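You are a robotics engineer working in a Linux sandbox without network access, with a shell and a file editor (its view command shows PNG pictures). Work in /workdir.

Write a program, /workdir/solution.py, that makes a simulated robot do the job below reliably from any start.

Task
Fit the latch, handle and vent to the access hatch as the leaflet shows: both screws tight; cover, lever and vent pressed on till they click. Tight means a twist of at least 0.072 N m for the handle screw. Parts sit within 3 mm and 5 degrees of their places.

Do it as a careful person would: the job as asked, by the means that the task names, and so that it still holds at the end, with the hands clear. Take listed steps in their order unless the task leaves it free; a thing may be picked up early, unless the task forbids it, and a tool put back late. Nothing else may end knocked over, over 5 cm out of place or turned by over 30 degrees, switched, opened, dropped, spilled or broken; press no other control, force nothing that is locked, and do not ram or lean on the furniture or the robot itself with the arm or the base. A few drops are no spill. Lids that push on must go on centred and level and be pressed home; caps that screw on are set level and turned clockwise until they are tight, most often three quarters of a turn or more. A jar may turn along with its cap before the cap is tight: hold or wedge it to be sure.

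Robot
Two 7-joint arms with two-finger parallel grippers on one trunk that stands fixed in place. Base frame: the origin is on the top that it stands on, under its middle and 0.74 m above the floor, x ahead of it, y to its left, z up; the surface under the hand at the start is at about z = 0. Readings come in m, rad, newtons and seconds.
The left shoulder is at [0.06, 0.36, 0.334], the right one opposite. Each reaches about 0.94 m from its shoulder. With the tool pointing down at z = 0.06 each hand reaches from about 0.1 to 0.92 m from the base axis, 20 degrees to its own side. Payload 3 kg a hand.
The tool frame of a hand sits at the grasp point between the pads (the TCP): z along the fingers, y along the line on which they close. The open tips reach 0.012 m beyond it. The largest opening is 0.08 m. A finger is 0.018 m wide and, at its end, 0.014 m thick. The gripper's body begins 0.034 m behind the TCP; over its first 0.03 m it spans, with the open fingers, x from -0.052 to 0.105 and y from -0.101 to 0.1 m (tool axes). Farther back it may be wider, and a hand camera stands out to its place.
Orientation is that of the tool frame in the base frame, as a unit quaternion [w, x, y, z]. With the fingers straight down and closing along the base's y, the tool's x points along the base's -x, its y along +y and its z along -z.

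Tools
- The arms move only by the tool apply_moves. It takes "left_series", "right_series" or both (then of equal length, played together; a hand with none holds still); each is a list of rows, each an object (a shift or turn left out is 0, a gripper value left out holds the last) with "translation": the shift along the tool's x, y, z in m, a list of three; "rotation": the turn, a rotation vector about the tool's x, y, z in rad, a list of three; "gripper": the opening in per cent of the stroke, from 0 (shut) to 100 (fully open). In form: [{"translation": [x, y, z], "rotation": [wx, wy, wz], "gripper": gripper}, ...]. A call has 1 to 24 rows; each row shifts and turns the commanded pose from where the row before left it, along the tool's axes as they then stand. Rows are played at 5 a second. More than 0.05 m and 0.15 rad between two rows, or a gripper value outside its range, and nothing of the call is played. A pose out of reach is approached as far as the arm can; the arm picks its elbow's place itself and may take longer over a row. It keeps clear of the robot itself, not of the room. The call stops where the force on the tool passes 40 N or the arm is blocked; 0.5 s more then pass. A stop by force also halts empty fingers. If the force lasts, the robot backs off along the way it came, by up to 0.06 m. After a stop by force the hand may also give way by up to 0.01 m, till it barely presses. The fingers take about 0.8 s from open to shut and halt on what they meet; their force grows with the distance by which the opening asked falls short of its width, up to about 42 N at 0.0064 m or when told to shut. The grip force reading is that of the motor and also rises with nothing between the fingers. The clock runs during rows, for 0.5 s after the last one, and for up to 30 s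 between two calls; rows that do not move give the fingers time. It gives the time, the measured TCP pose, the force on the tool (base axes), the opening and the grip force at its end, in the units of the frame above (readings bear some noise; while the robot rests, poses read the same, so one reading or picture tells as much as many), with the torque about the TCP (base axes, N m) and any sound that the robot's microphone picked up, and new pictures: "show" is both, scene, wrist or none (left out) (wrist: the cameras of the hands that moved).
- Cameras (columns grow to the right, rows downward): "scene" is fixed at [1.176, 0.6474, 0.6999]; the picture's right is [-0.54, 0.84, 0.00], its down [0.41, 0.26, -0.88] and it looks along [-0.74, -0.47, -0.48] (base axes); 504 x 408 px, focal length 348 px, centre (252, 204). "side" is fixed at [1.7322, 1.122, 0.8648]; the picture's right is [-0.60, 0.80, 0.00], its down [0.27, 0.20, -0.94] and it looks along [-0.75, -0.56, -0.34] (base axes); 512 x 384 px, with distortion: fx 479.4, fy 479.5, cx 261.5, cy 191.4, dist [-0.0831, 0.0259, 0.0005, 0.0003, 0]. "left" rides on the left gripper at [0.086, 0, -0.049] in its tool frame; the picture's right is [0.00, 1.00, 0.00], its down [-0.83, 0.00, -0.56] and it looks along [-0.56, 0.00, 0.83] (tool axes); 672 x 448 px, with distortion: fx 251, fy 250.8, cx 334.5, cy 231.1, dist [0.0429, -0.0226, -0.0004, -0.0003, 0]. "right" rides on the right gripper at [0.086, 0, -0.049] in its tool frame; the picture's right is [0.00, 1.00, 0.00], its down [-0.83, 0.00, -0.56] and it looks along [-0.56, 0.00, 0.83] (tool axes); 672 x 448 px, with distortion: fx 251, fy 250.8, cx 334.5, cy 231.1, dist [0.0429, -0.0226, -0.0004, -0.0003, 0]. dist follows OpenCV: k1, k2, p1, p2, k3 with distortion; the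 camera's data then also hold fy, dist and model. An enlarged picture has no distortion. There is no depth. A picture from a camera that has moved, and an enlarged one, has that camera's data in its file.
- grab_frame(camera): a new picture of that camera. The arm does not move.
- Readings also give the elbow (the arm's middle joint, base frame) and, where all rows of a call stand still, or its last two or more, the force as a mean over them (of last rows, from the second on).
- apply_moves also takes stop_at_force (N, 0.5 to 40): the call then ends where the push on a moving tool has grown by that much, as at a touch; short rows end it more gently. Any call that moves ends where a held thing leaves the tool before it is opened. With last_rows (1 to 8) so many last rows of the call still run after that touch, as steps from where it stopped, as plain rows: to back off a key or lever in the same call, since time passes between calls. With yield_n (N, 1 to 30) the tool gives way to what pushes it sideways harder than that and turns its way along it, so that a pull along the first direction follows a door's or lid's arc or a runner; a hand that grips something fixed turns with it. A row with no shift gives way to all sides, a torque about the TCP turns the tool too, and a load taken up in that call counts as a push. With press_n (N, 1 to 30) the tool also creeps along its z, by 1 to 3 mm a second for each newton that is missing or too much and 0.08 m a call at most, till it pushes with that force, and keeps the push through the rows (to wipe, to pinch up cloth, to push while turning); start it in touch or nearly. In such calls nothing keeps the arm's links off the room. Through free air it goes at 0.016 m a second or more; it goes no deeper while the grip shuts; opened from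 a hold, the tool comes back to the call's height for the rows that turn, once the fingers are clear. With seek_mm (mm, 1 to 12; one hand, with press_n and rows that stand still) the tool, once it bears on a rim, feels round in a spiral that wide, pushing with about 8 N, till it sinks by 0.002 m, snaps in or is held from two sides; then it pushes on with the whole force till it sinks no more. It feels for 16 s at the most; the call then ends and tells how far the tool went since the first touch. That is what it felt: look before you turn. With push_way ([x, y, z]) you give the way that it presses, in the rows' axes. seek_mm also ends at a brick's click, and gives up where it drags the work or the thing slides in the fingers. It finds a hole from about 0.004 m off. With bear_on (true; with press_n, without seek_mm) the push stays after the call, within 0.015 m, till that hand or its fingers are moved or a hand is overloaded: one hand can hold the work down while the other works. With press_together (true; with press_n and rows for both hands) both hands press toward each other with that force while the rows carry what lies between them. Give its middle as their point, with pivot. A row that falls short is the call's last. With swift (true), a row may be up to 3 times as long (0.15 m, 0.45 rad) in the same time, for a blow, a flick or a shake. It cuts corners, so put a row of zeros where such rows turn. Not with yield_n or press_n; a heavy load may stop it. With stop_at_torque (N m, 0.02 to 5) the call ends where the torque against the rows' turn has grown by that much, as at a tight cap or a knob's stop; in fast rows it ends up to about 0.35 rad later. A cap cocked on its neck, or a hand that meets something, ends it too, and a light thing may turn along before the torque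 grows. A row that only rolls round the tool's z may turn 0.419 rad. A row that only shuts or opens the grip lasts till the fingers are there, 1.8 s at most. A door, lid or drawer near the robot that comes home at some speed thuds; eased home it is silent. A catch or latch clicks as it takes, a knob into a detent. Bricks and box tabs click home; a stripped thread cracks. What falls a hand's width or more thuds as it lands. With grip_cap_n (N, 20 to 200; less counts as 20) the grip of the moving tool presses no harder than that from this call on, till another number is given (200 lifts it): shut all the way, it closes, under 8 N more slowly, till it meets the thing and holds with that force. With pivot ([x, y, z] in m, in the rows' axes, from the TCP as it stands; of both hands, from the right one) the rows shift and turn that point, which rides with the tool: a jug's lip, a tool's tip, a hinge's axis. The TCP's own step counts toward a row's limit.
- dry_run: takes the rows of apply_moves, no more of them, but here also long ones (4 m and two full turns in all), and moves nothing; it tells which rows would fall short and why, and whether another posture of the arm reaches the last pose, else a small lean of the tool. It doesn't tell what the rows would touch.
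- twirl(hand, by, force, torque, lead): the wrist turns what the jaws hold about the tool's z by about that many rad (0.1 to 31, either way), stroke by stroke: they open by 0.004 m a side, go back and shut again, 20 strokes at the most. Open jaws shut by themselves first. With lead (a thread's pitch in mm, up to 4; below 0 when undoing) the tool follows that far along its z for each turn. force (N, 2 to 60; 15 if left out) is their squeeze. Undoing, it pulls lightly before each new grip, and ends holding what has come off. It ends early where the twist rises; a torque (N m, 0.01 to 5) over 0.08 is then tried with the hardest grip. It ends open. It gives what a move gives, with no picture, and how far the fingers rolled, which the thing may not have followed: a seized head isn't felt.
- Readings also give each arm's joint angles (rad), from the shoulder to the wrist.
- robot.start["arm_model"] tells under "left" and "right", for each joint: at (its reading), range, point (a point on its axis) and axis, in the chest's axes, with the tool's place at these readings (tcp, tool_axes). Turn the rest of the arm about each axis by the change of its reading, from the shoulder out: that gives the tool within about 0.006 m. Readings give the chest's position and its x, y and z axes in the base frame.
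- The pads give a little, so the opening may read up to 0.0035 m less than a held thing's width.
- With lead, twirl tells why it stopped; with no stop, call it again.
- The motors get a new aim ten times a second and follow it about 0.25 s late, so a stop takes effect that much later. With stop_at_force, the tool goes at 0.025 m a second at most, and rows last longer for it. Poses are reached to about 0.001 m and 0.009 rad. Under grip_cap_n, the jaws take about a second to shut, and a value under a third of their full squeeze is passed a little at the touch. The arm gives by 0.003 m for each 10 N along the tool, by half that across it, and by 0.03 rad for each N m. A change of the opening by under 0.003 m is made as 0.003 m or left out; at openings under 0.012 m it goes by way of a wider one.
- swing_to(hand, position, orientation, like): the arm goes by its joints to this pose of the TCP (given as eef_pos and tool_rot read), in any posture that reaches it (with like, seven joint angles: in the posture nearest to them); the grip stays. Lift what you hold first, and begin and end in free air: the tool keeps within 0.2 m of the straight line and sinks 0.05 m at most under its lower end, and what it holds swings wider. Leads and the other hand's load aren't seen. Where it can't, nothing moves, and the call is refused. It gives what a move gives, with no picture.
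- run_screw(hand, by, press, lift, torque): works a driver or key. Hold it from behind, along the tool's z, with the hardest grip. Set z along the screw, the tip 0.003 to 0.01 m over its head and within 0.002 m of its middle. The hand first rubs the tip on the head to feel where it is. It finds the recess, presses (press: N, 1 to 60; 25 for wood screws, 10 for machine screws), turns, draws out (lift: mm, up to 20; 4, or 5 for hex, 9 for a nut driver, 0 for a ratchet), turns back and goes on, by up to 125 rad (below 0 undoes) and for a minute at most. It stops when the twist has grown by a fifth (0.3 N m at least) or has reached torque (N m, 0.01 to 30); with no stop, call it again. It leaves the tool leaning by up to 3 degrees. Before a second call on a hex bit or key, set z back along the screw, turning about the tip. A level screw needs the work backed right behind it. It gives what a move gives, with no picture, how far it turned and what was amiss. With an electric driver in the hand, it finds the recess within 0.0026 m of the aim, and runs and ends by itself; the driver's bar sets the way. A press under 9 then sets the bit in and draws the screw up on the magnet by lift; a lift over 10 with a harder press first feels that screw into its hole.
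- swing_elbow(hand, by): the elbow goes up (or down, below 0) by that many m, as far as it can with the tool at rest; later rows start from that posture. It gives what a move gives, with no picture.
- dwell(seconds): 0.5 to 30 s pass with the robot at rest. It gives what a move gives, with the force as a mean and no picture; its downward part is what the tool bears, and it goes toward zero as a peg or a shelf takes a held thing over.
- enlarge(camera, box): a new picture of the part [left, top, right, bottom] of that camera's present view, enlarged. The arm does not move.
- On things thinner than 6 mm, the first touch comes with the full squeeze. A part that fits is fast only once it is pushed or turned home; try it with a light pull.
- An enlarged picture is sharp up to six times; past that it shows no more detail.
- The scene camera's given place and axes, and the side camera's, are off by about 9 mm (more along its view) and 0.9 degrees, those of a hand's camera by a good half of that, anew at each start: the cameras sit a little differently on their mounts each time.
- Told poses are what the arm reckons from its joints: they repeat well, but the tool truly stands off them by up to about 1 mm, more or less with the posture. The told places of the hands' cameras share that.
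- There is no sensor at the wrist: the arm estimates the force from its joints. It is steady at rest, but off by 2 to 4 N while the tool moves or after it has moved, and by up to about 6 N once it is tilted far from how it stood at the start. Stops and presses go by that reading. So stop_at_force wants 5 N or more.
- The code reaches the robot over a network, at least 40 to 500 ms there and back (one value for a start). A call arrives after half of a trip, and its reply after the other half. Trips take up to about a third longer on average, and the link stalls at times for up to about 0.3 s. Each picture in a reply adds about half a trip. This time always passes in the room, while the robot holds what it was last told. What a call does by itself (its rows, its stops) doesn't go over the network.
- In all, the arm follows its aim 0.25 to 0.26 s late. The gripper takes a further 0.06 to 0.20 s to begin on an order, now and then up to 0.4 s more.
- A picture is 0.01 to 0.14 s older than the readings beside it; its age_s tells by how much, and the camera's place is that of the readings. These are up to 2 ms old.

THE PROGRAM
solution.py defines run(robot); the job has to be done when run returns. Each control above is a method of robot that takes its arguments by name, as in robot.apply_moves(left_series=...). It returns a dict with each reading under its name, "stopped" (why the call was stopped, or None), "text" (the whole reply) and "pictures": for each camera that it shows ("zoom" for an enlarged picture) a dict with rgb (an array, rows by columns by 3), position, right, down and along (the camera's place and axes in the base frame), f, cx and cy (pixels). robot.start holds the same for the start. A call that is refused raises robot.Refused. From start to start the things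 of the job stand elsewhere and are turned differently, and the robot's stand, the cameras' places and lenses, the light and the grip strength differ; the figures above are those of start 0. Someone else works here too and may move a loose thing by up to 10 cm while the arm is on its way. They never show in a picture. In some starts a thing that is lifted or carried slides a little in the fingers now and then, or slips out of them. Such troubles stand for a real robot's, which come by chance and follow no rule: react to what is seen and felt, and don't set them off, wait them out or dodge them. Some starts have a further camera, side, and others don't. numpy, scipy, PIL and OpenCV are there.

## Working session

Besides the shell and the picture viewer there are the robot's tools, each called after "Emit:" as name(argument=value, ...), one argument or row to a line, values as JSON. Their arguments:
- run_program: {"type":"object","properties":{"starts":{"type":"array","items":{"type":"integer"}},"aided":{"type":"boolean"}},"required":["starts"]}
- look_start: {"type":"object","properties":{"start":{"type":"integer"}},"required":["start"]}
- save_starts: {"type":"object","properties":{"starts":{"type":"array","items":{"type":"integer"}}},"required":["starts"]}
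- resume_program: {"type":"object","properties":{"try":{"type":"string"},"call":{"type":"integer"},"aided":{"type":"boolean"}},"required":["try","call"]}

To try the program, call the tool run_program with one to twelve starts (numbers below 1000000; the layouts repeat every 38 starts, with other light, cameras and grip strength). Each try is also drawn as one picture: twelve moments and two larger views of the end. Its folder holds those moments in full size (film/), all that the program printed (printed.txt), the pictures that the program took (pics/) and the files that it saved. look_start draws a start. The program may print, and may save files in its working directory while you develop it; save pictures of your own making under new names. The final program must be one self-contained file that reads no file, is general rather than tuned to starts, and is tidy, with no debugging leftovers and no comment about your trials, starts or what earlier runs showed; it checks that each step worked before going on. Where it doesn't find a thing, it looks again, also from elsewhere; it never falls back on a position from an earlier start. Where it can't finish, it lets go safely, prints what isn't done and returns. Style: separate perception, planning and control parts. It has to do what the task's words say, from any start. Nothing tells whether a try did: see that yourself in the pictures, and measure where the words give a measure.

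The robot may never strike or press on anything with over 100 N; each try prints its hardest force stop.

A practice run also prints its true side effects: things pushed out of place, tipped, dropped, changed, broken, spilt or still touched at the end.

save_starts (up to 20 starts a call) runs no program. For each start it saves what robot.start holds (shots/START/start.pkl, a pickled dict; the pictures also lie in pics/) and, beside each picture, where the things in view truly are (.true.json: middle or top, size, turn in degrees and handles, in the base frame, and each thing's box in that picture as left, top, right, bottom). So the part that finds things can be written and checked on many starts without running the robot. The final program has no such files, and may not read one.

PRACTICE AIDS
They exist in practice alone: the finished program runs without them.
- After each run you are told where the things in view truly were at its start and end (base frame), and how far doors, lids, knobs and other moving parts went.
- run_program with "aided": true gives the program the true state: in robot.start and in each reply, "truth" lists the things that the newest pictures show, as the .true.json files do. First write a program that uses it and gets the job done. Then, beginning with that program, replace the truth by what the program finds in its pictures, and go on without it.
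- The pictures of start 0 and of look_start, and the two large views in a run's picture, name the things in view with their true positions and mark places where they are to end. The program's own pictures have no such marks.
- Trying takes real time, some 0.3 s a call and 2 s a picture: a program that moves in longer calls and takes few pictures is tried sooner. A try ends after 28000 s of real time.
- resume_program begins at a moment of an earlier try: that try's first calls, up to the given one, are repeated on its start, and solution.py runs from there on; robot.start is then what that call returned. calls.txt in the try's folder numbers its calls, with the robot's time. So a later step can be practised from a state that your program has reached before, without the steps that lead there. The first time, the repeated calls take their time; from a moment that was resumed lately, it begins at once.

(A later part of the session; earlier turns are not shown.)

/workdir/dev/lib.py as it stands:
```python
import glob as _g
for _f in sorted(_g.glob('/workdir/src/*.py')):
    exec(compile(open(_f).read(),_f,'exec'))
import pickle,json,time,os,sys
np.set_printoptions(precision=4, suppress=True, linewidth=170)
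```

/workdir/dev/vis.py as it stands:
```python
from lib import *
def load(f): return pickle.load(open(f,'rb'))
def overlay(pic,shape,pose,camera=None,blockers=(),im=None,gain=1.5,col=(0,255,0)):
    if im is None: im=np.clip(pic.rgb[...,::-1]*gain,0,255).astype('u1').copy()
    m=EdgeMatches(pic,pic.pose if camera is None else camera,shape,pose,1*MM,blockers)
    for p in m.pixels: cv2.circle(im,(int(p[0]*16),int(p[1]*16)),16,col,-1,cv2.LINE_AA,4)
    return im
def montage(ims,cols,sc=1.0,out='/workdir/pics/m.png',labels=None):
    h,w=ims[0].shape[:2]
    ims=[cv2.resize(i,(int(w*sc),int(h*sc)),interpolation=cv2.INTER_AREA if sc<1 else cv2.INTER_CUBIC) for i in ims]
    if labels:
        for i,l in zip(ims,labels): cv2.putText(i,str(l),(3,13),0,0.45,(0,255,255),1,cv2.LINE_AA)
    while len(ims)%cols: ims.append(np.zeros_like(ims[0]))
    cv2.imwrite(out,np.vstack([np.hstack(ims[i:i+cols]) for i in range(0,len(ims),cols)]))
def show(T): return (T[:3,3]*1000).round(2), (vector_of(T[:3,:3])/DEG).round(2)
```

```bash
cd /workdir; cat src/c_search.py; cat dev/h.py
```

```text
# ======================================================================================
# Perception: searching the bench
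# ======================================================================================

def edge_pixels(picture):
    """The pixels on edges, with a second pixel further along the edge, and how plain each edge is."""
    across, down = (cv2.Sobel(picture.tones, cv2.CV_32F, *order, scale=1 / 8) for order in ((1, 0), (0, 1)))
    xx, yy, xy = np.sum(across * across, 2), np.sum(down * down, 2), np.sum(across * down, 2)
    strength = np.sqrt((xx + yy) / 2 + np.hypot((xx - yy) / 2, xy))
    rows, columns = np.nonzero(strength > 0.014)
    angles = np.arctan2(2 * xy[rows, columns], (xx - yy)[rows, columns]) / 2
    pixels, normals = np.column_stack([columns, rows]), np.column_stack([np.cos(angles), np.sin(angles)])
    peak = strength[rows, columns]
    keep = (peak >= sample(strength, pixels + normals)) & (peak > sample(strength, pixels - normals))
    keep &= picture.shows(pixels)
    return pixels[keep], (pixels + normals[:, ::-1] * (-1, 1))[keep], (peak ** 2 / (peak ** 2 + 0.045 ** 2))[keep]


def unexplained_edges(picture, known):
    """The picture's edge pixels without those that belong to the known shapes at their poses."""
    pixels, further, belief = picture.edges
    drawn = np.zeros((*picture.size[::-1], 2), np.float32)
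    for shape, pose in known:
        points, tangents, _, _ = visible_edges(shape, apply(inverse(pose), place_of(picture.pose)))
        (starts, depth), (ends, _) = (picture.project(apply(pose, points + side * shape.spacing * tangents))
                                      for side in (-0.6, 0.6))
        for i in np.nonzero(picture.shows(starts, -20))[0]:
            cv2.line(drawn, starts[i].round().astype(int), ends[i].round().astype(int),
                     unit(ends[i] - starts[i]).tolist(), max(3, round(2.5 * MM * picture.focal / depth[i])))
    keep = np.abs(np.sum(drawn[pixels[:, 1], pixels[:, 0]] * (further - pixels), 1)) < 0.95
    return pixels[keep], further[keep], belief[keep]


def outline_of(solid):
    shape = Shape()
    shape.solids = [solid]
    return shape.corners()


class EdgeMap:
    """The edges of several pictures laid onto level planes over a patch, sorted by their direction.

    Edges at a plane's height fall together in all pictures. The patch is given in the origin's axes.
    """

    DIRECTIONS = 8
    LAYER = 4 * MM

    def __init__(self, pictures, origin, patch, cell, known=()):
        self.pictures, self.origin, self.cell = pictures, origin, cell
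        self.known = [solid for shape, pose in known for solid in shape.placed(pose)]
        self.edges = [unexplained_edges(picture, known) for picture in pictures]
        self.low = np.array(patch[0], float)
        self.size = np.ceil((patch[1] - self.low) / cell).astype(int) + 1
        self.grid = np.stack(np.meshgrid(*(np.arange(n) for n in self.size)), -1) * cell + self.low
        self.layers = {}

    def cells(self, picture, directions, height):
        """Where rays from the camera meet the plane."""
        eye = apply(inverse(self.origin), place_of(picture.pose))
        ways = directions @ self.origin[:3, :3]
        return (eye[:2] + ways[:, :2] * (height - eye[2]) / np.minimum(ways[:, 2:], -0.05) - self.low) / self.cell

    def seen(self, picture, height):
        """Which cells of the plane a picture shows."""
        def paint(directions, value):
            hull = cv2.convexHull(self.cells(picture, directions, height).astype(np.float32))
            cv2.fillConvexPoly(mask, np.round(hull * 8).astype(np.int32), value, shift=3)

        mask = np.zeros(self.size[::-1], np.uint8)
        paint(picture.ray(np.array([(0, 0), (1, 0), (1, 1), (0, 1)]) * (picture.size - 9) + 4), 1)
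        for solid in [*self.known, *picture.in_the_way]:
            corners = outline_of(solid)
            if corners[:, 2].max() > height + 1 * MM:
                corners[:, 2] = np.maximum(corners[:, 2], height)
                paint(unit(corners - place_of(picture.pose)), 0)
        return cv2.erode(mask, np.ones((3, 3), np.uint8))

    def layer(self, index):
        if index not in self.layers:
            height = index * self.LAYER
            total = np.zeros((*self.size[::-1], self.DIRECTIONS), np.float32)
            count = np.zeros(self.size[::-1], np.float32)
            for picture, (pixels, further, belief) in zip(self.pictures, self.edges):
                mask = self.seen(picture, height)
                x, y, w, h = cv2.boundingRect(mask)
                if w * h:
                    at, to = (self.cells(picture, picture.ray(p), height) - (x, y) for p in (pixels, further))
                    keep = np.all((at > 0) & (at < (w - 1, h - 1)), 1)
                    angles = np.arctan2(*(to - at)[keep].T[::-1]) * self.DIRECTIONS / math.pi
                    columns, rows = np.round(at[keep]).astype(int).T
                    found = np.zeros((h, w, self.DIRECTIONS), np.float32)
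                    for near in (np.floor(angles), np.floor(angles) + 1):
                        np.maximum.at(found, (rows, columns, near.astype(int) % self.DIRECTIONS),
                                      (belief[keep] * np.minimum(2 - 2 * np.abs(angles - near), 1)).astype(np.float32))
                    found = 0.3 * found + 0.7 * cv2.dilate(found, np.ones((3, 3), np.uint8))
                    total[y:y + h, x:x + w] += found * mask[y:y + h, x:x + w, None]
                    count += mask
            mean = total / (count[..., None] + 0.4)
            clutter = cv2.blur(mean.mean(2), (9, 9))
            self.layers[index] = np.ascontiguousarray((mean - clutter[..., None]).transpose(2, 0, 1))
        return self.layers[index]

    def scores(self, points, tangents, weights):
        """How well edge points match the map, for each cell that their origin may lie over."""
        scores = np.zeros(self.size[::-1], np.float32)
        directions = np.round(np.arctan2(tangents[:, 1], tangents[:, 0]) * self.DIRECTIONS / math.pi).astype(int)
        steps = np.round(points / (self.cell, self.cell, self.LAYER)).astype(int)
        w, h = self.size
        for (x, y, z), direction, weight in zip(steps, directions % self.DIRECTIONS, weights / weights.sum()):
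            into = scores[max(-y, 0):h - max(y, 0), max(-x, 0):w - max(x, 0)]
            cv2.scaleAdd(self.layer(z)[direction, max(y, 0):h + min(y, 0), max(x, 0):w + min(x, 0)], weight, into, into)
        return scores

    def search(self, shape, pose, yaws, allowed, count=1, most=48):
        """The best places of a shape that lies like the pose over the origin, turned by any of the yaws."""
        points, tangents, _, weights = visible_edges(shape, apply(inverse(pose), (0.01, 0.02, 3)))
        chosen = np.unique(np.linspace(0, len(points) - 1, most).round().astype(int))
        points, tangents, weights = apply(pose, points[chosen]), tangents[chosen] @ pose[:3, :3].T, weights[chosen]
        best, best_yaw = np.full(self.size[::-1], -1, np.float32), np.zeros(self.size[::-1], np.float32)
        for yaw in yaws:
            rotation = rotations(EZ, yaw)
            scores = self.scores(points @ rotation.T, tangents @ rotation.T, weights)
            best_yaw[scores > best] = yaw
            np.maximum(best, scores, out=best)
        return self.peaks(best, best_yaw, pose, allowed, count)

    def peaks(self, best, best_yaw, pose, allowed, count):
        best, found = np.where(allowed, best, np.float32(-1)), []
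        for _ in range(count):
            _, score, _, cell = cv2.minMaxLoc(best)
            x, y = self.low + np.array(cell) * self.cell
            found.append((score, self.origin @ flat(x, y, 0, best_yaw[cell[::-1]]) @ pose))
            cv2.circle(best, cell, round(14 * MM / self.cell), -1, -1)
        return found

    def spots(self, height):
        """How much each cell of a plane stands out from its surroundings, in all pictures that show it."""
        total, count = np.zeros((2, *self.size[::-1]), np.float32)
        width = 2 * round(13 * MM / self.cell) + 1
        for picture in self.pictures:
            mask = self.seen(picture, height)
            x, y, w, h = cv2.boundingRect(mask)
            if w * h:
                points = np.dstack([self.grid[y:y + h, x:x + w], np.full((h, w), height)])
                tones = sample(picture.tones, picture.project(apply(self.origin, points))[0])
                levels = np.clip((tones - (2, -1, -1)) * (70, 110, 110), 0, 255)
                step = (levels - cv2.medianBlur(levels.astype(np.uint8), width)) / (70, 110, 110)
                contrast = np.clip(-step[..., 1] / 0.3, 0, 0.75) + np.clip(np.abs(step[..., 0]) / 0.9, 0, 0.6)
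                total[y:y + h, x:x + w] += np.minimum(contrast, 1) * mask[y:y + h, x:x + w]
                count += mask
        return total / (count + 0.3)

    def search_screws(self, level, allowed, count):
        """The best places of spots that look like a screw lying at that level."""
        spots = cv2.GaussianBlur(self.spots(level + 3 * MM), (0, 0), 0.6 * MM / self.cell)
        lying = SCREW.lying(SCREW.ups[0], 0, 0, 0, level)
        axis = unit(lying[:3, 2] * (1, 1, 0))
        basis = np.array([axis, np.cross(EZ, axis)]) * MM

        def mean_at(rotation, places):
            steps = np.round(np.array(places) @ basis @ rotation.T / self.cell).astype(int) + margin
            return sum(padded[y:y + self.size[1], x:x + self.size[0]] for x, y, _ in steps) / len(places)

        margin = round(22 * MM / self.cell)
        padded = np.pad(spots, margin)
        best, best_yaw = np.full((2, *self.size[::-1]), -1, np.float32)
        for yaw in np.arange(36) * 10 * DEG:
            rotation = rotations(EZ, yaw)
            inner = [mean_at(rotation, [(x + dx, 0) for dx in (-2.5, 0, 2.5)]) for x in (-8.5, 0, 8)]
            head = mean_at(rotation, [(10.5, -3.2), (10.5, 3.2)]) - mean_at(rotation, [(-10.5, -3.6), (-10.5, 3.6)])
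            ends = [mean_at(rotation, [(side * x, y) for x in (17, 19) for y in (-1, 1)]) for side in (-1, 1)]
            sides = [mean_at(rotation, [(x, side * 7.5) for x in (-11, -6, -1, 4)]) for side in (-1, 1)]
            scores = (0.5 * np.min(inner, 0) + 0.5 * np.mean(inner, 0) + 0.2 * head
                      - 0.7 * np.max(ends, 0) - 0.35 * sum(sides))
            best_yaw[scores > best] = yaw
            np.maximum(best, scores, out=best)
        return self.peaks(best, best_yaw, lying, allowed, count)


def yellow_places(picture):
    """Where the yellow blobs of a picture would be if they were the driver's grip, with their sizes."""
    tones, eye = picture.tones, place_of(picture.pose)
    yellow = ((tones[..., 1] - np.median(tones[..., 1]) > 0.75) & (tones[..., 2] > 0.3)).astype(np.uint8)
    _, _, boxes, centres = cv2.connectedComponentsWithStats(cv2.morphologyEx(yellow, cv2.MORPH_CLOSE, np.ones((5, 5))))
    for area, ray in zip(boxes[1:, cv2.CC_STAT_AREA], picture.ray(centres[1:])):
        distance = (0.17 - eye[2]) / min(ray[2], -0.2)
        size = area * (distance / picture.focal) ** 2 * (ray @ picture.pose[:3, 2]) ** 3
        if area > 40 and 600 * MM ** 2 < size < 8000 * MM ** 2:
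            yield area, eye + ray * distance


def find_bench(picture, near):
    """The score and the pose of the holders, with the driver near a place."""
    edges = EdgeMap([picture], shift(near[0], near[1]), np.array([[-0.5, -0.5], [0.5, 0.5]]), 4 * MM)
    return edges.search(LANDMARKS, np.eye(4), np.arange(180) * 2 * DEG, np.linalg.norm(edges.grid, axis=-1) < 0.07,
                        most=150)[0]


def refine_bench(pictures, bench, known):
    edges = EdgeMap(pictures, bench, np.array([[-0.12, -0.1], [0.16, 0.28]]), 2 * MM, known)
    _, pose = edges.search(HOLDERS, np.eye(4), np.arange(-6, 6, 0.7) * DEG, np.linalg.norm(edges.grid, axis=-1) < 0.05,
                           most=200)[0]
    return Fit(pictures, HOLDERS, pose, spread(3, 3, 0, 0, 0, 1), 3 * MM, edges.known)


MOUNT_SPREAD = spread(4, 4, 9, 0.5, 0.5, 0.5)


def find_hatch(pictures, bench, patch, known):
    """The best fit of the hatch, for a camera whose mount may still be off."""
    edges = EdgeMap(pictures, bench, patch, 4 * MM, known)
    _, pose = edges.search(HATCH.shape, np.eye(4), np.arange(180) * 2 * DEG, True, most=120)[0]
    return max((Fit(pictures, HATCH.shape, pose @ turn(EZ, half), spread(8, 8, 0, 0, 0, 3), reach, edges.known,
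                    mount_spread=MOUNT_SPREAD) for half in (0, math.pi) for reach in (16 * MM, 30 * MM)),
               key=lambda fit: fit.score)


def calibrate(far, near, mount, hatch, blockers):
    """Sets the mount that the pictures share so that all of them agree on the hatch. Gives the last fit."""
    best, random = (None, None), np.random.default_rng(1)
    for attempt in range(8):
        mount[:] = mount if attempt == 0 else twisted(np.eye(4), random.normal(0, MOUNT_SPREAD * (attempt > 1)))
        pose = hatch
        for pictures, reach in ((far, 25), (far, 10), (far + near, 6), (far + near, 2)):
            fit = Fit(pictures, HATCH.shape, pose, spread(5, 5, 0, 0, 0, 2), reach * MM, blockers,
                      mount_spread=MOUNT_SPREAD)
            mount[:], pose = mount @ fit.mount_change, fit.pose
        if best[0] is None or fit.score > best[0].score:
            best = fit, mount.copy()
        if fit.score > 0.82:
            break
    mount[:] = best[1]
    return best[0]


def best_fit(pictures, shape, poses, pose_spread, reach, blockers, restarts=0, pivot=None):
    """The best fit from any of the poses, tried again from near the best one so many times."""
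    def fit_from(pose):
        points = apply(pose, shape.corners())
        showing = [picture for picture in pictures if picture.shows(picture.project(points)[0]).mean() > 0.25]
        return Fit(showing or pictures, shape, pose, pose_spread, reach, blockers, pivot)

    best, random = max(map(fit_from, poses), key=lambda fit: fit.merit), np.random.default_rng(1)
    for attempt in range(restarts):
        twist = random.normal(0, 0.6 * pose_spread) * (attempt > 0)
        best = max(best, fit_from(twisted(best.pivot, twist) @ best.pose), key=lambda fit: fit.merit)
    return best


def attitudes(kind, thorough):
    """The ways a part may lie: its upward side, how high it is propped up, and whether it rests flat."""
    if kind is LEVER:
        rolled = [rotations(EX, roll * DEG) @ rotations(EY, pitch * DEG) @ EZ
                  for pitch in (0, -13, 13) for roll in (0, 65, 90, 115, 180, -65, -90, -115)]
        return ([(up, 0, False) for up in rolled] + [(up, 12 * MM, False) for up in rolled[:8]]
                + [(up, sunk * MM, False) for up in rolled[::8] for sunk in (-14, -28)])
    found = [(up, 0, True) for up in kind.ups[:None if thorough else 1]]
    if thorough and kind is not SCREW:
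        arounds = [0] if kind.is_round else np.arange(0, 360 / kind.turns, 45) * DEG
        found += [(bearing(around, slant * DEG), 0, False) for around in arounds for slant in (15, 30, 50, 75, 130, 155)]
    return found


def search_part(kind, pictures, bench, patch, known, levels, thorough):
    """Fits of the part at the likeliest places in a patch of the bench, the best first.

    Each level is a height and a test of the places at which a part can lie at that height.
    """
    cell = 1 * MM if kind is SCREW else np.clip(kind.radius / 18, 1.5 * MM, 3 * MM)
    edges, found = EdgeMap(pictures, bench, patch, cell, known), []
    places = apply(bench, np.dstack([edges.grid, np.zeros(edges.size[::-1])]))
    for height, can_lie in levels:
        allowed = can_lie(places)
        if kind is SCREW:
            found += [(score, pose, True) for score, pose in edges.search_screws(height, allowed, 4)]
            continue
        for up, raised, is_flat in attitudes(kind, thorough):
            period = 2 * math.pi / (kind.turns if abs(up[2]) == 1 else 1)
            yaws = [0] if kind.is_round and abs(up[2]) == 1 else np.arange(0, period, 1.6 * cell / kind.radius)
            found += [(score, pose, is_flat) for score, pose in edges.search(
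                kind.shape, kind.lying(up, 0, 0, 0, height + raised), yaws, allowed, 2 if is_flat else 1)]
    fits = []
    for score, pose, is_flat in sorted(found, key=lambda item: -item[0])[:12]:
        if score > (0.35 if kind is SCREW else 0.2):
            fit = best_fit(pictures, kind.shape, [pose], LYING_SPREAD if is_flat else PROPPED_SPREAD,
                           (3 if is_flat else 8) * MM, edges.known)
            fit.is_flat, fit.merit = is_flat, fit.merit + (score - 0.6 if kind is SCREW else 0.03 * is_flat)
            fits.append(fit)
    return sorted(fits, key=lambda fit: -fit.merit)


LYING_SPREAD = spread(2, 2, 0.2, 0.3, 0.3, 4)
PROPPED_SPREAD = spread(5, 5, 5, 14, 14, 7)
STANDING_SPREAD = spread(2, 2, 0.5, 4, 4, 8)
GLANCE_SPREAD = spread(1.5, 1.5, 0, 0, 0, 3)
SEATED_SPREAD = spread(1.5, 1.5, 3, 2, 2, 2)
NUDGED_SPREAD = spread(2, 2, 1, 5, 3, 8)
SLID_SPREAD = spread(5, 0.5, 5, 3, 12, 3)
HELD_SPREAD = collections.defaultdict(lambda: spread(1, 0.3, 0.7, 0.5, 1, 1), {
    SCREW: spread(1, 0.3, 1, 2, 4, 2), LEVER: spread(1, 0.4, 1, 2, 2, 2), SPINDLE: spread(1, 0.3, 0.7, 1, 2, 2)})


def resting_like(world, kind, pose):
    """The poses near the given one in which a part rests flat on the bench or on the hatch."""
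    middle, up = apply(pose, kind.middle), pose[2, :3]
    spin = turn(EZ, math.atan2(up[1], up[0]) if kind.is_round and abs(up[2]) < 0.7 else 0)
    pose = pose @ spin
    up = max(kind.ups[:1] if kind is SCREW else kind.ups, key=lambda up: up @ pose[2, :3])
    plain = kind.lying(up, *middle[:2], 0, HATCH_TOP if apply(pose, kind.corners)[:, 2].min() > 0.04 else 0)
    yaw = yaw_of(pose @ inverse(plain))
    turns = (0, 15, -15, 180) if kind is SCREW else (0,)
    return [frame(middle) @ turn(EZ, yaw + angle * DEG) @ frame(-middle) @ plain for angle in turns]
# dev harness: counting proxy, checkpoints, truth conversion
from vis import *
class Proxy:
    def __init__(s,robot,n0=0,verbose=False):
        s._r=robot; s.start=robot.start; s.Refused=robot.Refused; s.n=n0; s.truth={}; s.verbose=verbose; s.last=robot.start; s.note(robot.start)
    def note(s,r):
        for t in r.get('truth') or []:
            k=t['name']
            if k=='handle screw': continue
            s.truth[k]=t
        sc=[t for t in r.get('truth') or [] if t['name']=='handle screw']
        if sc: s.truth['screws']=sc
    def __getattr__(s,name):
        if name.startswith('_'): raise AttributeError(name)
        f=getattr(s._r,name)
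        def call(**k):
            try: r=f(**k)
            except s.Refused as e:
                h=k.get('hand','left'); print('REFUSED',name,{a:np.round(b,3).tolist() if not isinstance(b,str) and a[-6:]!='series' else '' for a,b in k.items()},'from',s.last.get(h+'_joint angles'),s.last.get(h+'_eef_pos'),e); raise
            s.n+=1; s.note(r)
            with open('log.pkl','ab') as o: pickle.dump((s.n,name,k,{a:b for a,b in r.items() if a!='pictures'}),o)
            if 't' in r: s.last=r
            if s.verbose and name not in('enlarge',): print('   #',s.n,name,r.get('t'),r.get('stopped') or '',extra(r))
            return r
        return call
import re
def extra(r):
    L=[l for l in r['text'].split('\n') if not re.match(r'(t:|left_|right_|left joints|right joints|chest|head|truth|stopped)',l.strip()) and l.strip()]
    return ' | '.join(L)[:400]
NAMES=dict(hatch='access hatch',latch='tubular latch',spindle='square spindle',cassette='spring cassette',plate='inner rose plate',cover='rose cover',lever='lever handle',vent='round vent',driver='electric cross screwdriver')
def tpose(n,t):
    c=t['centre']; y=t['yaw']*DEG
    if n=='hatch': return flat(c[0],c[1],0,y+np.pi)@shift(y=.0045)
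    if n=='latch': return flat(c[0],c[1],0,y+np.pi)@shift(y=-.026)
    if n=='spindle': return flat(*c,y)
    if n=='lever': return flat(c[0],c[1],c[2]-.022,y+np.pi/2)@shift(x=-.051)
    if n=='driver': return flat(c[0],c[1],.006,y+np.pi)
    return flat(c[0],c[1],0,y)
def tline(t): return f"{t['name']}: {[round(x*1000) for x in t['centre']]} yaw {t['yaw']} tilt {t['tilt']} z {t['foot_top_z']}" if 'centre' in t and 'yaw' in t else str(t)[:200]
def keep(tag,pic):
    os.makedirs('my',exist_ok=True); pickle.dump(pic,open(f'my/{tag}.pkl','wb'))
    cv2.imwrite(f'my/{tag}.png',np.clip(pic.rgb[...,::-1]*1.4,0,255).astype('u1'))
def checkpoint(tag,robot,state):
    os.makedirs('my',exist_ok=True)
    class P(pickle.Pickler):
        def persistent_id(s,o):
            if o is robot: return 'robot'
            if isinstance(o,Kind): return 'K'+o.name
            if isinstance(o,Seat): return 'S%d'%[x is o for x in SEATS].index(True)
    P(open(f'my/ck_{tag}.pkl','wb')).dump((robot.n,robot.truth,state)); print(' ck',tag,'call',robot.n)
def restore(path,robot):
    import lib
    class U(pickle.Unpickler):
        def persistent_load(s,p): return robot if p=='robot' else SEATS[int(p[1:])] if p[0]=='S' else getattr(lib,p[1:].upper())
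    n,tr,state=U(open(path,'rb')).load(); robot.n=n; robot.truth.update(tr); return state
```

```bash
cd /workdir; grep -n "STEP 5" -A75 runs/024_start12/printed.txt | cut -c1-200 | head -130; ls runs | tail -5
```

```text
73:STEP 5 fit the first screw real 353
74-  #190 t323 42 confirm screw s0.69 sh1.00 d [3.7 8.9 -1.3][-0.6 -1.7 179.3]
75-  #190 t323 43 confirm screw s0.82 sh1.00 d [0.8 1.8 -1.1][-8.9 12.6 -0.8]
76-  #190 t323 MAKEWAY first screw False
77-  #190 t323 DRAG [224.7 18.0 -0.0][0.0 0.0 -2.9] -> [299.7 17.9 -0.0][-0.0 -0.0 -2.9]
78-  #193 t340 44 refit_hatch hatch s0.98 sh0.25 d [0.2 0.1 -0.0][-0.0 0.0 0.1]
79-  #200 t354 45 locate_hatch hatch s0.92 sh0.75 d [-1.5 0.5 -0.0][-0.0 0.0 0.0]
80-  #204 t361 46 confirm screw s0.71 sh1.00 d [0.1 1.0 0.2][-1.7 0.7 3.0]
81-  #204 t361 TAKE first screw lean 8 open 34  tcp [9.9 1.3 -9.2]
82-  #208 t376 47 glance screw s0.57 sh1.00 d [0.8 -0.7 -0.0][-0.0 0.0 -3.9]
83-Trouble while trying to fit the first screw: the fingers missed the first screw.
84-  #216 t391 48 locate_hatch hatch s0.97 sh0.80 d [-0.1 0.1 0.0][0.0 0.0 0.1]
85-  #220 t397 49 confirm screw s0.40 sh1.00 d [3.7 8.0 -0.4][0.2 0.5 179.4]
86-  #220 t397 50 confirm screw s0.52 sh1.00 d [2.4 5.0 -3.9][-17.9 15.5 10.4]
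87-  #231 t415 51 confirm screw s0.68 sh1.00 d [1.0 1.3 -0.1][-1.2 0.4 -1.4]
88-  #231 t415 52 confirm screw s0.73 sh1.00 d [0.1 0.2 -2.3][-8.4 6.8 -1.0]
89-  #231 t415 TAKE first screw lean 3 open 34  tcp [10.0 -0.0 -9.4]
90-  #234 t429 53 glance screw s0.57 sh1.00 d [-1.1 0.7 -0.0][-0.0 0.0 -0.5]
91-Trouble while trying to fit the first screw: the fingers missed the first screw.
92-  #242 t444 54 locate_hatch hatch s0.88 sh0.88 d [0.3 0.0 0.0][0.0 0.0 -0.0]
93-  #269 t483 55 review screw s0.42 sh1.00 d [0.4 0.9 0.1][-0.1 0.0 -6.1]
94-  #269 t483 56 review screw s0.52 sh1.00 d [-0.3 -1.0 -0.0][-0.0 -0.0 -1.8]
95-  #269 t483 57 review cover s0.87 sh1.00 d [0.5 0.5 -0.0][-0.3 0.2 0.2]
96-  #269 t483 58 review lever s0.62 sh0.91 d [0.8 0.1 -0.1][3.3 0.6 0.2]
97-  #269 t483 59 review vent s0.94 sh1.00 d [0.2 0.1 -0.1][-0.1 -0.1 -0.7]
98-  #273 t490 60 confirm screw s0.39 sh1.00 d [3.5 8.3 -0.4][-0.1 -0.3 179.6]
99-  #273 t490 61 confirm screw s0.41 sh1.00 d [0.2 1.4 2.9][-11.9 5.5 -7.5]
100-  #283 t508 62 confirm screw s0.71 sh1.00 d [0.6 0.1 -0.5][-1.7 0.8 -3.7]
101-  #283 t508 TAKE first screw lean 3 open 34  tcp [10.0 -0.0 -9.4]
102-  #286 t522 63 glance screw s0.58 sh1.00 d [-0.4 0.5 -0.0][-0.0 0.0 4.0]
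103-Trouble while trying to fit the first screw: the fingers missed the first screw.
104-  #294 t537 64 locate_hatch hatch s0.93 sh0.79 d [-0.6 0.0 -0.0][-0.0 0.0 -0.0]
105-  #298 t543 65 confirm screw s0.44 sh1.00 d [4.0 8.0 -0.1][-0.0 -0.0 177.2]
106-  #298 t543 66 confirm screw s0.48 sh1.00 d [-0.3 3.5 -8.3][8.1 5.0 -9.6]
107-  #310 t564 67 confirm screw s0.64 sh1.00 d [1.0 0.2 -0.7][-2.4 1.5 6.1]
108-  #310 t564 68 confirm screw s0.75 sh1.00 d [0.5 -1.3 -3.7][-12.3 2.8 3.5]
109-  #310 t564 MAKEWAY first screw False
110-Trouble while trying to fit the first screw: the hand can't get at the first screw.
111-  #312 t583 69 locate_hatch hatch s0.92 sh0.80 d [0.3 0.1 0.0][0.0 0.0 -0.1]
112-  #336 t617 70 review screw s0.64 sh1.00 d [0.8 0.2 0.1][0.1 -0.1 -0.1]
113-  #336 t617 71 review screw s0.60 sh1.00 d [-0.0 -0.8 -0.2][-0.3 -0.4 0.6]
114-  #336 t617 72 review cover s0.84 sh1.00 d [0.3 0.3 -0.1][-0.2 0.1 0.0]
115-  #336 t617 73 review lever s0.56 sh0.97 d [0.4 -0.6 0.0][1.0 -0.3 0.1]
116-  #336 t617 74 review vent s0.93 sh1.00 d [-0.0 -0.3 -0.0][-0.1 -0.1 0.3]
117-  #341 t625 75 confirm screw s0.65 sh1.00 d [4.2 7.4 -1.5][-0.1 -0.1 -179.5]
118-  #341 t625 76 confirm screw s0.77 sh1.00 d [0.4 0.8 2.4][-8.6 -12.7 1.0]
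119-  #341 t625 MAKEWAY first screw False
120-Trouble while trying to fit the first screw: the hand can't get at the first screw.
121-  #343 t642 77 locate_hatch hatch s0.92 sh0.80 d [-0.1 -0.3 0.0][0.0 0.0 -0.0]
122-  #347 t648 78 confirm screw s0.65 sh1.00 d [3.9 6.5 -1.5][0.0 0.1 -178.4]
123-  #347 t648 79 confirm screw s0.77 sh1.00 d [0.1 -0.3 -0.4][-6.8 -11.1 1.8]
124-  #347 t648 MAKEWAY first screw False
125-  #347 t648 PARK lever
126-  #351 t669 80 confirm lever s0.65 sh1.00 d [0.6 0.5 2.3][4.3 0.0 -0.3]
127-  #351 t669 PARK lever
128-  #355 t680 81 confirm lever s0.63 sh1.00 d [0.0 0.5 -0.2][0.5 -0.1 -0.0]
129-  #355 t680 PARK second screw
130-  #360 t691 82 confirm screw s0.71 sh1.00 d [-0.4 -0.1 -0.1][-0.5 -0.5 6.1]
131-  #360 t691 TAKE second screw lean 6 open 17  tcp [9.5 0.0 1.8]
132-  #362 t695 83 glance screw s0.70 sh1.00 d [0.6 0.1 -0.0][-0.0 -0.0 -3.1]
133-  #367 t705 84 measure_load screw s0.84 sh0.73 d [0.4 0.4 -0.1][-1.1 0.3 0.4]
134-  #367 t705 gap 7.7
135-  #369 t710 85 measure_load screw s0.79 sh0.73 d [0.1 -0.1 0.1][0.4 -2.1 0.4]
136-  #371 t714 LETGO second screw lean 6 F [0.1 -0.3 -1.2] at [218.1 -22.3 6.1][2.0 -94.1 1.2]
137-  #377 t726 86 confirm screw s0.68 sh1.00 d [3.6 7.3 -1.0][-0.5 -0.8 -179.5]
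138-  #377 t726 87 confirm screw s0.82 sh1.00 d [-0.4 0.3 0.8][4.1 5.0 -0.5]
139-  #377 t726 MAKEWAY first screw False
140-Trouble while trying to fit the first screw: the hand can't get at the first screw.
141-GAVE UP fit the first screw
142-END real 861 calls 377 t 725.7
023_start72
023_start73
023_start74
023_start75
024_start12
```

```bash
cd /workdir; cat dev/vis.py | head -60; cat mont.py; python3 mont.py 2 0.8 runs/024_start12/my/042_* runs/024_start12/my/043_* runs/024_start12/my/046_* runs/024_start12/my/047_* runs/024_start12/my/086_* runs/024_start12/my/087_* runs/024_start12/my/083_* runs/024_start12/my/084_*; ls pics
```

```text
from lib import *
def load(f): return pickle.load(open(f,'rb'))
def overlay(pic,shape,pose,camera=None,blockers=(),im=None,gain=1.5,col=(0,255,0)):
    if im is None: im=np.clip(pic.rgb[...,::-1]*gain,0,255).astype('u1').copy()
    m=EdgeMatches(pic,pic.pose if camera is None else camera,shape,pose,1*MM,blockers)
    for p in m.pixels: cv2.circle(im,(int(p[0]*16),int(p[1]*16)),16,col,-1,cv2.LINE_AA,4)
    return im
def montage(ims,cols,sc=1.0,out='/workdir/pics/m.png',labels=None):
    h,w=ims[0].shape[:2]
    ims=[cv2.resize(i,(int(w*sc),int(h*sc)),interpolation=cv2.INTER_AREA if sc<1 else cv2.INTER_CUBIC) for i in ims]
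    if labels:
        for i,l in zip(ims,labels): cv2.putText(i,str(l),(3,13),0,0.45,(0,255,255),1,cv2.LINE_AA)
    while len(ims)%cols: ims.append(np.zeros_like(ims[0]))
    cv2.imwrite(out,np.vstack([np.hstack(ims[i:i+cols]) for i in range(0,len(ims),cols)]))
def show(T): return (T[:3,3]*1000).round(2), (vector_of(T[:3,:3])/DEG).round(2)
import sys,cv2,numpy as np,glob
# usage: mont.py cols scale files...
cols=int(sys.argv[1]); sc=float(sys.argv[2]); fs=sys.argv[3:]
ims=[]
for f in fs:
    i=cv2.imread(f); i=cv2.resize(i,(int(672*sc),int(448*sc)),interpolation=cv2.INTER_AREA if sc<1 else cv2.INTER_CUBIC)
    cv2.putText(i,f.split('/')[-1][:-4],(4,14),0,0.5,(0,255,0),1); ims.append(i)
while len(ims)%cols: ims.append(np.zeros_like(ims[0]))
cv2.imwrite('/workdir/pics/m.png',np.vstack([np.hstack(ims[i:i+cols]) for i in range(0,len(ims),cols)]))
leaf.png
m.png
m0.png
m1.png
```

```bash
cd /workdir; cat src/c_perception.py
```

```text
# ======================================================================================
# Perception: pictures and model matching
# ======================================================================================

class Picture:
    """A picture without distortion. Its true place is the told one times the mount's error."""

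    def __init__(self, data, mount=None):
        self.rgb = np.ascontiguousarray(data["rgb"])
        self.focal, self.centre = data["f"], np.array([data["cx"], data["cy"]])
        if "dist" in data:
            matrix = np.array([[data["f"], 0, data["cx"]], [0, data["fy"], data["cy"]], [0, 0, 1]])
            plain = np.array([[data["f"], 0, data["cx"]], [0, data["f"], data["cy"]], [0, 0, 1]])
            self.rgb = cv2.undistort(self.rgb, matrix, np.array(data["dist"], float), None, plain)
        self.centre = self.centre - 0.5
        axes = Rotation.from_matrix(np.column_stack([data["right"], data["down"], data["along"]])).as_matrix()
        self.told = frame(data["position"], axes)
        self.mount = np.eye(4) if mount is None else mount
        self.size = np.array(self.rgb.shape[1::-1])
        self.in_the_way = []
        self.tones = cv2.GaussianBlur(tones_of(self.rgb), (0, 0), 0.7)

    @property
    def pose(self):
        return self.told @ self.mount

    def edges(self):
        return edge_pixels(self)

    def project(self, points, pose=None):
        local = apply(inverse(self.pose if pose is None else pose), points)
        depth = np.maximum(local[..., 2], 1e-3)
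        return self.centre + self.focal * local[..., :2] / depth[..., None], depth

    def shows(self, pixels, margin=3):
        return np.all((pixels > margin) & (pixels < self.size - 1 - margin), -1)

    def ray(self, pixels):
        pixels = np.asarray(pixels, float)
        local = np.concatenate([(pixels - self.centre) / self.focal, np.ones(pixels.shape[:-1] + (1,))], -1)
        return unit(local) @ self.pose[:3, :3].T


def tones_of(rgb):
    """Brightness and two hues on a logarithmic scale, so that steps do not depend on the light."""
    log = np.log(rgb.astype(np.float32) + 12)
    mixing = np.array([[0.3, 0.5, 0.2], [1, 0, -1], [-0.5, 1, -0.5]], np.float32)
    return log @ mixing.T


def sample(image, pixels):
    """The image's values at an array of pixels (..., 2)."""
    shape = pixels.shape[:-1]
    points = pixels.reshape(-1, 2).astype(np.float32)
    width = 1024
    padded = np.zeros((-(-max(len(points), 1) // width) * width, 2), np.float32)
    padded[:len(points)] = points
    values = cv2.remap(image, padded.reshape(-1, width, 2), None, cv2.INTER_LINEAR, borderMode=cv2.BORDER_REPLICATE)
    return values.reshape((-1,) + image.shape[2:])[:len(points)].reshape(shape + image.shape[2:])


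def hidden(points, eye, solids, grow=0.0):
    """Which points are hidden from the eye. Unless it is grown, a solid does not hide what lies in it."""
    blocked = np.zeros(len(points), bool)
    if not len(points):
        return blocked
    middle = points.mean(0)
    spread = np.linalg.norm(points - middle, axis=1).max()
    sight = eye - middle
    for is_round, pose, half in solids:
        offset = pose[:3, 3] - middle
        nearest = np.clip(offset @ sight / (sight @ sight), 0, 1) * sight
        if np.linalg.norm(offset - nearest) > spread + np.linalg.norm(half) + grow:
            continue
        start = (points - pose[:3, 3]) @ pose[:3, :3]
        way = (eye - points) @ pose[:3, :3]
        way[np.abs(way) < 1e-9] = 1e-9
        size = half + grow
        ends = np.sort([(-size - start) / way, (size - start) / way], 0)
        enter, leave = ends[0].max(1), ends[1].min(1)
        if is_round:
            a, b = np.sum(way[:, :2] ** 2, 1), np.sum(start[:, :2] * way[:, :2], 1)
            root = np.sqrt(np.maximum(b * b - a * (np.sum(start[:, :2] ** 2, 1) - size[0] ** 2), 0))
            enter, leave = np.maximum(enter, (-b - root) / a), np.minimum(leave, (-b + root) / a)
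        crossing = (enter < leave) & (leave > 0) & (enter < 1)
        blocked |= crossing if grow else crossing & ~is_inside(is_round, half + 0.3 * MM, start)
    return blocked


def visible_edges(shape, eye):
    """The edge points seen from an eye in the shape's frame: points, tangents, darker sides, weights."""
    points, tangents, first, second, darker, radius = shape.columns()
    sight = unit(eye - points)
    facing_first, facing_second = np.sum(sight * first, 1), np.sum(sight * second, 1)
    outline = facing_first * facing_second < 0
    across = unit(np.cross(tangents, sight))
    across *= np.sign(np.sum(across * (first + second), 1))[:, None]
    points = points + radius[:, None] * np.where(outline[:, None], across, unit(first + second))
    crease = np.select([radius < 1.1 * MM, radius < 2.2 * MM], [1.0, 0.3], 0.0)
    weights = np.where(outline, 1.0, crease * (facing_first > 0.12) * (facing_second > 0))
    weights = weights * np.linalg.norm(np.cross(tangents, sight), axis=1)
    keep = weights > 0.05
    keep[keep] = ~hidden(points[keep], eye, shape.solids)
    return points[keep], tangents[keep], darker[keep], weights[keep]


class EdgeMatches:
    """For each edge point of a shape that a picture shows, the picture's edges near it."""

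    FAINT = 0.022

    def __init__(self, picture, camera, shape, pose, reach, blockers):
        eye = camera[:3, 3]
        points, tangents, darker, weights = visible_edges(shape, apply(inverse(pose), eye))
        points, tangents, darker = apply(pose, points), tangents @ pose[:3, :3].T, darker @ pose[:3, :3].T
        pixels, depth = picture.project(points, camera)
        keep = picture.shows(pixels)
        keep[keep] = ~hidden(points[keep], eye, blockers, -0.5 * MM)
        keep[keep] = ~hidden(points[keep], eye, picture.in_the_way, 0.8 * MM)
        self.share = weights[keep].sum() / max(weights.sum(), 1e-9)
        self.points, self.weights, self.pixels = points[keep], weights[keep], pixels[keep]
        self.scale = picture.focal / (np.median(depth[keep]) if keep.any() else 1.0)
        along = unit(picture.project(self.points + tangents[keep] * 1e-4, camera)[0] - self.pixels)
        self.normals = along[:, ::-1] * (-1, 1)
        toward_dark = picture.project(self.points + darker[keep] * 1e-4, camera)[0] - self.pixels
        polarity = np.sign(np.sum(toward_dark * self.normals, 1)) * np.any(darker[keep] != 0, 1)
        axial = -np.sum(self.normals * (self.pixels - picture.centre), 1) / picture.focal
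        self.slopes = np.column_stack([self.normals, axial]) @ camera[:3, :3].T * (picture.focal / depth[keep])[:, None]
        self.find_edges(picture, along, polarity, max(reach * self.scale, 3.0),
                        np.clip(shape.spacing * self.scale / 4, 0.7, 3.0))

    def find_edges(self, picture, along, polarity, reach, width):
        steps = np.arange(-math.ceil(reach) - 2, math.ceil(reach) + 3, dtype=float)
        lines = self.pixels[:, None] + steps[:, None] * self.normals[:, None]
        profile = sum(sample(picture.tones, lines + side * width * along[:, None]) for side in (-1, 0, 1)) / 3
        slope = (profile[:, 2:] - profile[:, :-2]) / 2
        strength = np.linalg.norm(slope, axis=2)
        strength[slope[:, :, 0] * polarity[:, None] > 0] = 0
        before, peak, after = strength[:, :-2], strength[:, 1:-1], strength[:, 2:]
        is_peak = (peak > before) & (peak >= after) & picture.shows(lines[:, 2:-2], 1)
        self.offsets = steps[2:-2] + np.where(is_peak, (before - after) / np.minimum(
            2 * (before + after - 2 * peak), -1e-9), 0)
        self.strength = np.where(is_peak, peak, 0)
        self.belief = self.strength ** 2 / (self.strength ** 2 + self.FAINT ** 2)

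    def pull(self, expected, blur):
        """Where each point's edge most likely lies, and how sure that is."""
        near = self.belief * np.exp(-0.5 * ((self.offsets - expected[:, None]) / blur) ** 2)
        votes = near * np.sqrt(self.strength) + 1e-12
        best = near.max(1)
        return np.sum(votes * self.offsets, 1) / votes.sum(1), best / (best + 0.15)

    def support(self, blur):
        """The weighted count of the points that have an edge at their place, and of all points."""
        best = np.max(self.belief * np.exp(-0.5 * (self.offsets / blur) ** 2), 1)
        return float(best @ self.weights), float(self.weights.sum())


def twist_slopes(matches, pivot):
    """How the matches' pixels move with a shift and a turn about the pivot, in the pivot's axes."""
    axes = pivot[:3, :3]
    return np.hstack([matches.slopes @ axes, np.cross(matches.points - pivot[:3, 3], matches.slopes) @ axes])


def twisted(pivot, twist):
    """The motion that a twist about the pivot stands for."""
    return pivot @ frame(twist[:3], rotation_of(twist[3:])) @ inverse(pivot)


def spread(x, y, z, roll, pitch, yaw):
    """How far a pose may be off: three shifts in millimetres and three turns in degrees."""
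    return np.maximum([x * MM, y * MM, z * MM, roll * DEG, pitch * DEG, yaw * DEG], 1e-6)


class Fit:
    """Refines a shape's pose on pictures, and with mount_spread also the error of the camera's mount.

    The pose moves about the pivot, as far as its spread allows. Each place from which the
    pictures were taken may be off by what the arm's readings are.
    """

    ARM_ERROR = spread(0.4, 0.4, 0.4, 0.05, 0.05, 0.05)
    FINEST = 0.15 * MM

    def __init__(self, pictures, shape, pose, pose_spread, reach, blockers=(), pivot=None, mount_spread=None):
        self.pictures, self.shape, self.blockers, self.first_pose = pictures, shape, blockers, pose
        self.pivot = frame(apply(pose, shape.corners().mean(0))) if pivot is None else pivot
        places = [tuple(np.round(p.told[:3, 3] / (3 * MM))) for p in pictures]
        self.stations = [sorted(set(places)).index(place) for place in places]
        count = len(set(places))
        spreads = [pose_spread, np.full(6, 1e-6) if mount_spread is None else mount_spread]
        self.stiffness = np.concatenate(spreads + [self.ARM_ERROR if count > 1 else np.full(6, 1e-6)] * count) ** -2.0
        self.state = np.zeros(len(self.stiffness))
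        self.information = np.diag(self.stiffness)
        while reach > 0.5 * MM:
            self.improve(reach, reach / 2.5)
            reach /= 2.5
        self.improve(0.5 * MM, 0.4 * MM)
        final = self.matches(1 * MM)
        counts = np.array([m.support(max(1.0, 0.35 * MM * m.scale)) for m in final])
        self.score = counts[:, 0].sum() / max(counts[:, 1].sum(), 8)
        self.share = max(m.share for m in final)
        self.merit = self.score * min(1.0, 0.4 + self.share)

    @property
    def pose(self):
        return twisted(self.pivot, self.state[:6]) @ self.first_pose

    @property
    def mount_change(self):
        return twisted(np.eye(4), self.state[6:12])

    def camera(self, index):
        own = self.state[12 + 6 * self.stations[index]:][:6]
        return self.pictures[index].pose @ self.mount_change @ twisted(np.eye(4), own)

    def matches(self, reach):
        return [EdgeMatches(p, self.camera(i), self.shape, self.pose, reach, self.blockers)
                for i, p in enumerate(self.pictures)]

    def improve(self, reach, next_reach):
        matches = self.matches(reach)
        slopes = []
        for i, m in enumerate(matches):
            rows = np.zeros((len(m.points), len(self.state)))
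            rows[:, :6] = twist_slopes(m, moved(self.pivot, self.pivot[:3, :3] @ self.state[:3]))
            rows[:, 6:12] = rows[:, 12 + 6 * self.stations[i]:][:, :6] = -twist_slopes(m, self.camera(i))
            slopes.append(rows)
        step = np.zeros(len(self.state))
        for blur in np.geomspace(reach / 2, max(next_reach / 2.5, self.FINEST), 5):
            self.information, pull = np.diag(self.stiffness), -self.stiffness * self.state
            for m, rows in zip(matches, slopes):
                width = max(blur * m.scale, 1.0)
                target, sure = m.pull(rows @ step, width)
                weights = sure * m.weights * min(1.0, 120 / max(m.weights.sum(), 1)) / (0.6 * width) ** 2
                self.information += rows.T @ (rows * weights[:, None])
                pull += rows.T @ (weights * target)
            step = np.linalg.solve(self.information, pull)
        self.state += step
```

```bash
cd /workdir; cat > dev/mm.py <<'E'
import sys,cv2,numpy as np
# usage: mm.py cols scale files... (keeps aspect; pads)
cols=int(sys.argv[1]); sc=float(sys.argv[2]); ims=[]
for f in sys.argv[3:]:
    i=cv2.imread(f)
    for k in range(0,i.shape[1],672) if i.shape[1]%672==0 else [None]:
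        j=i if k is None else i[:,k:k+672]
        j=cv2.resize(j,(int(672*sc),int(448*sc)),interpolation=cv2.INTER_AREA if sc<1 else cv2.INTER_CUBIC)
        cv2.putText(j,f.split('/')[-1][:-4],(4,14),0,0.5,(0,255,255),1); ims.append(j)
while len(ims)%cols: ims.append(np.zeros_like(ims[0]))
cv2.imwrite('/workdir/pics/m.png',np.vstack([np.hstack(ims[i:i+cols]) for i in range(0,len(ims),cols)]))
E
d=runs/024_start12/my; python3 dev/mm.py 4 0.6 $d/042_* $d/043_* $d/046_* $d/047_* $d/083_* $d/086_* $d/087_* $d/084_* $d/085_* $d/053_* $d/063_*
```

```text
(no output)
```

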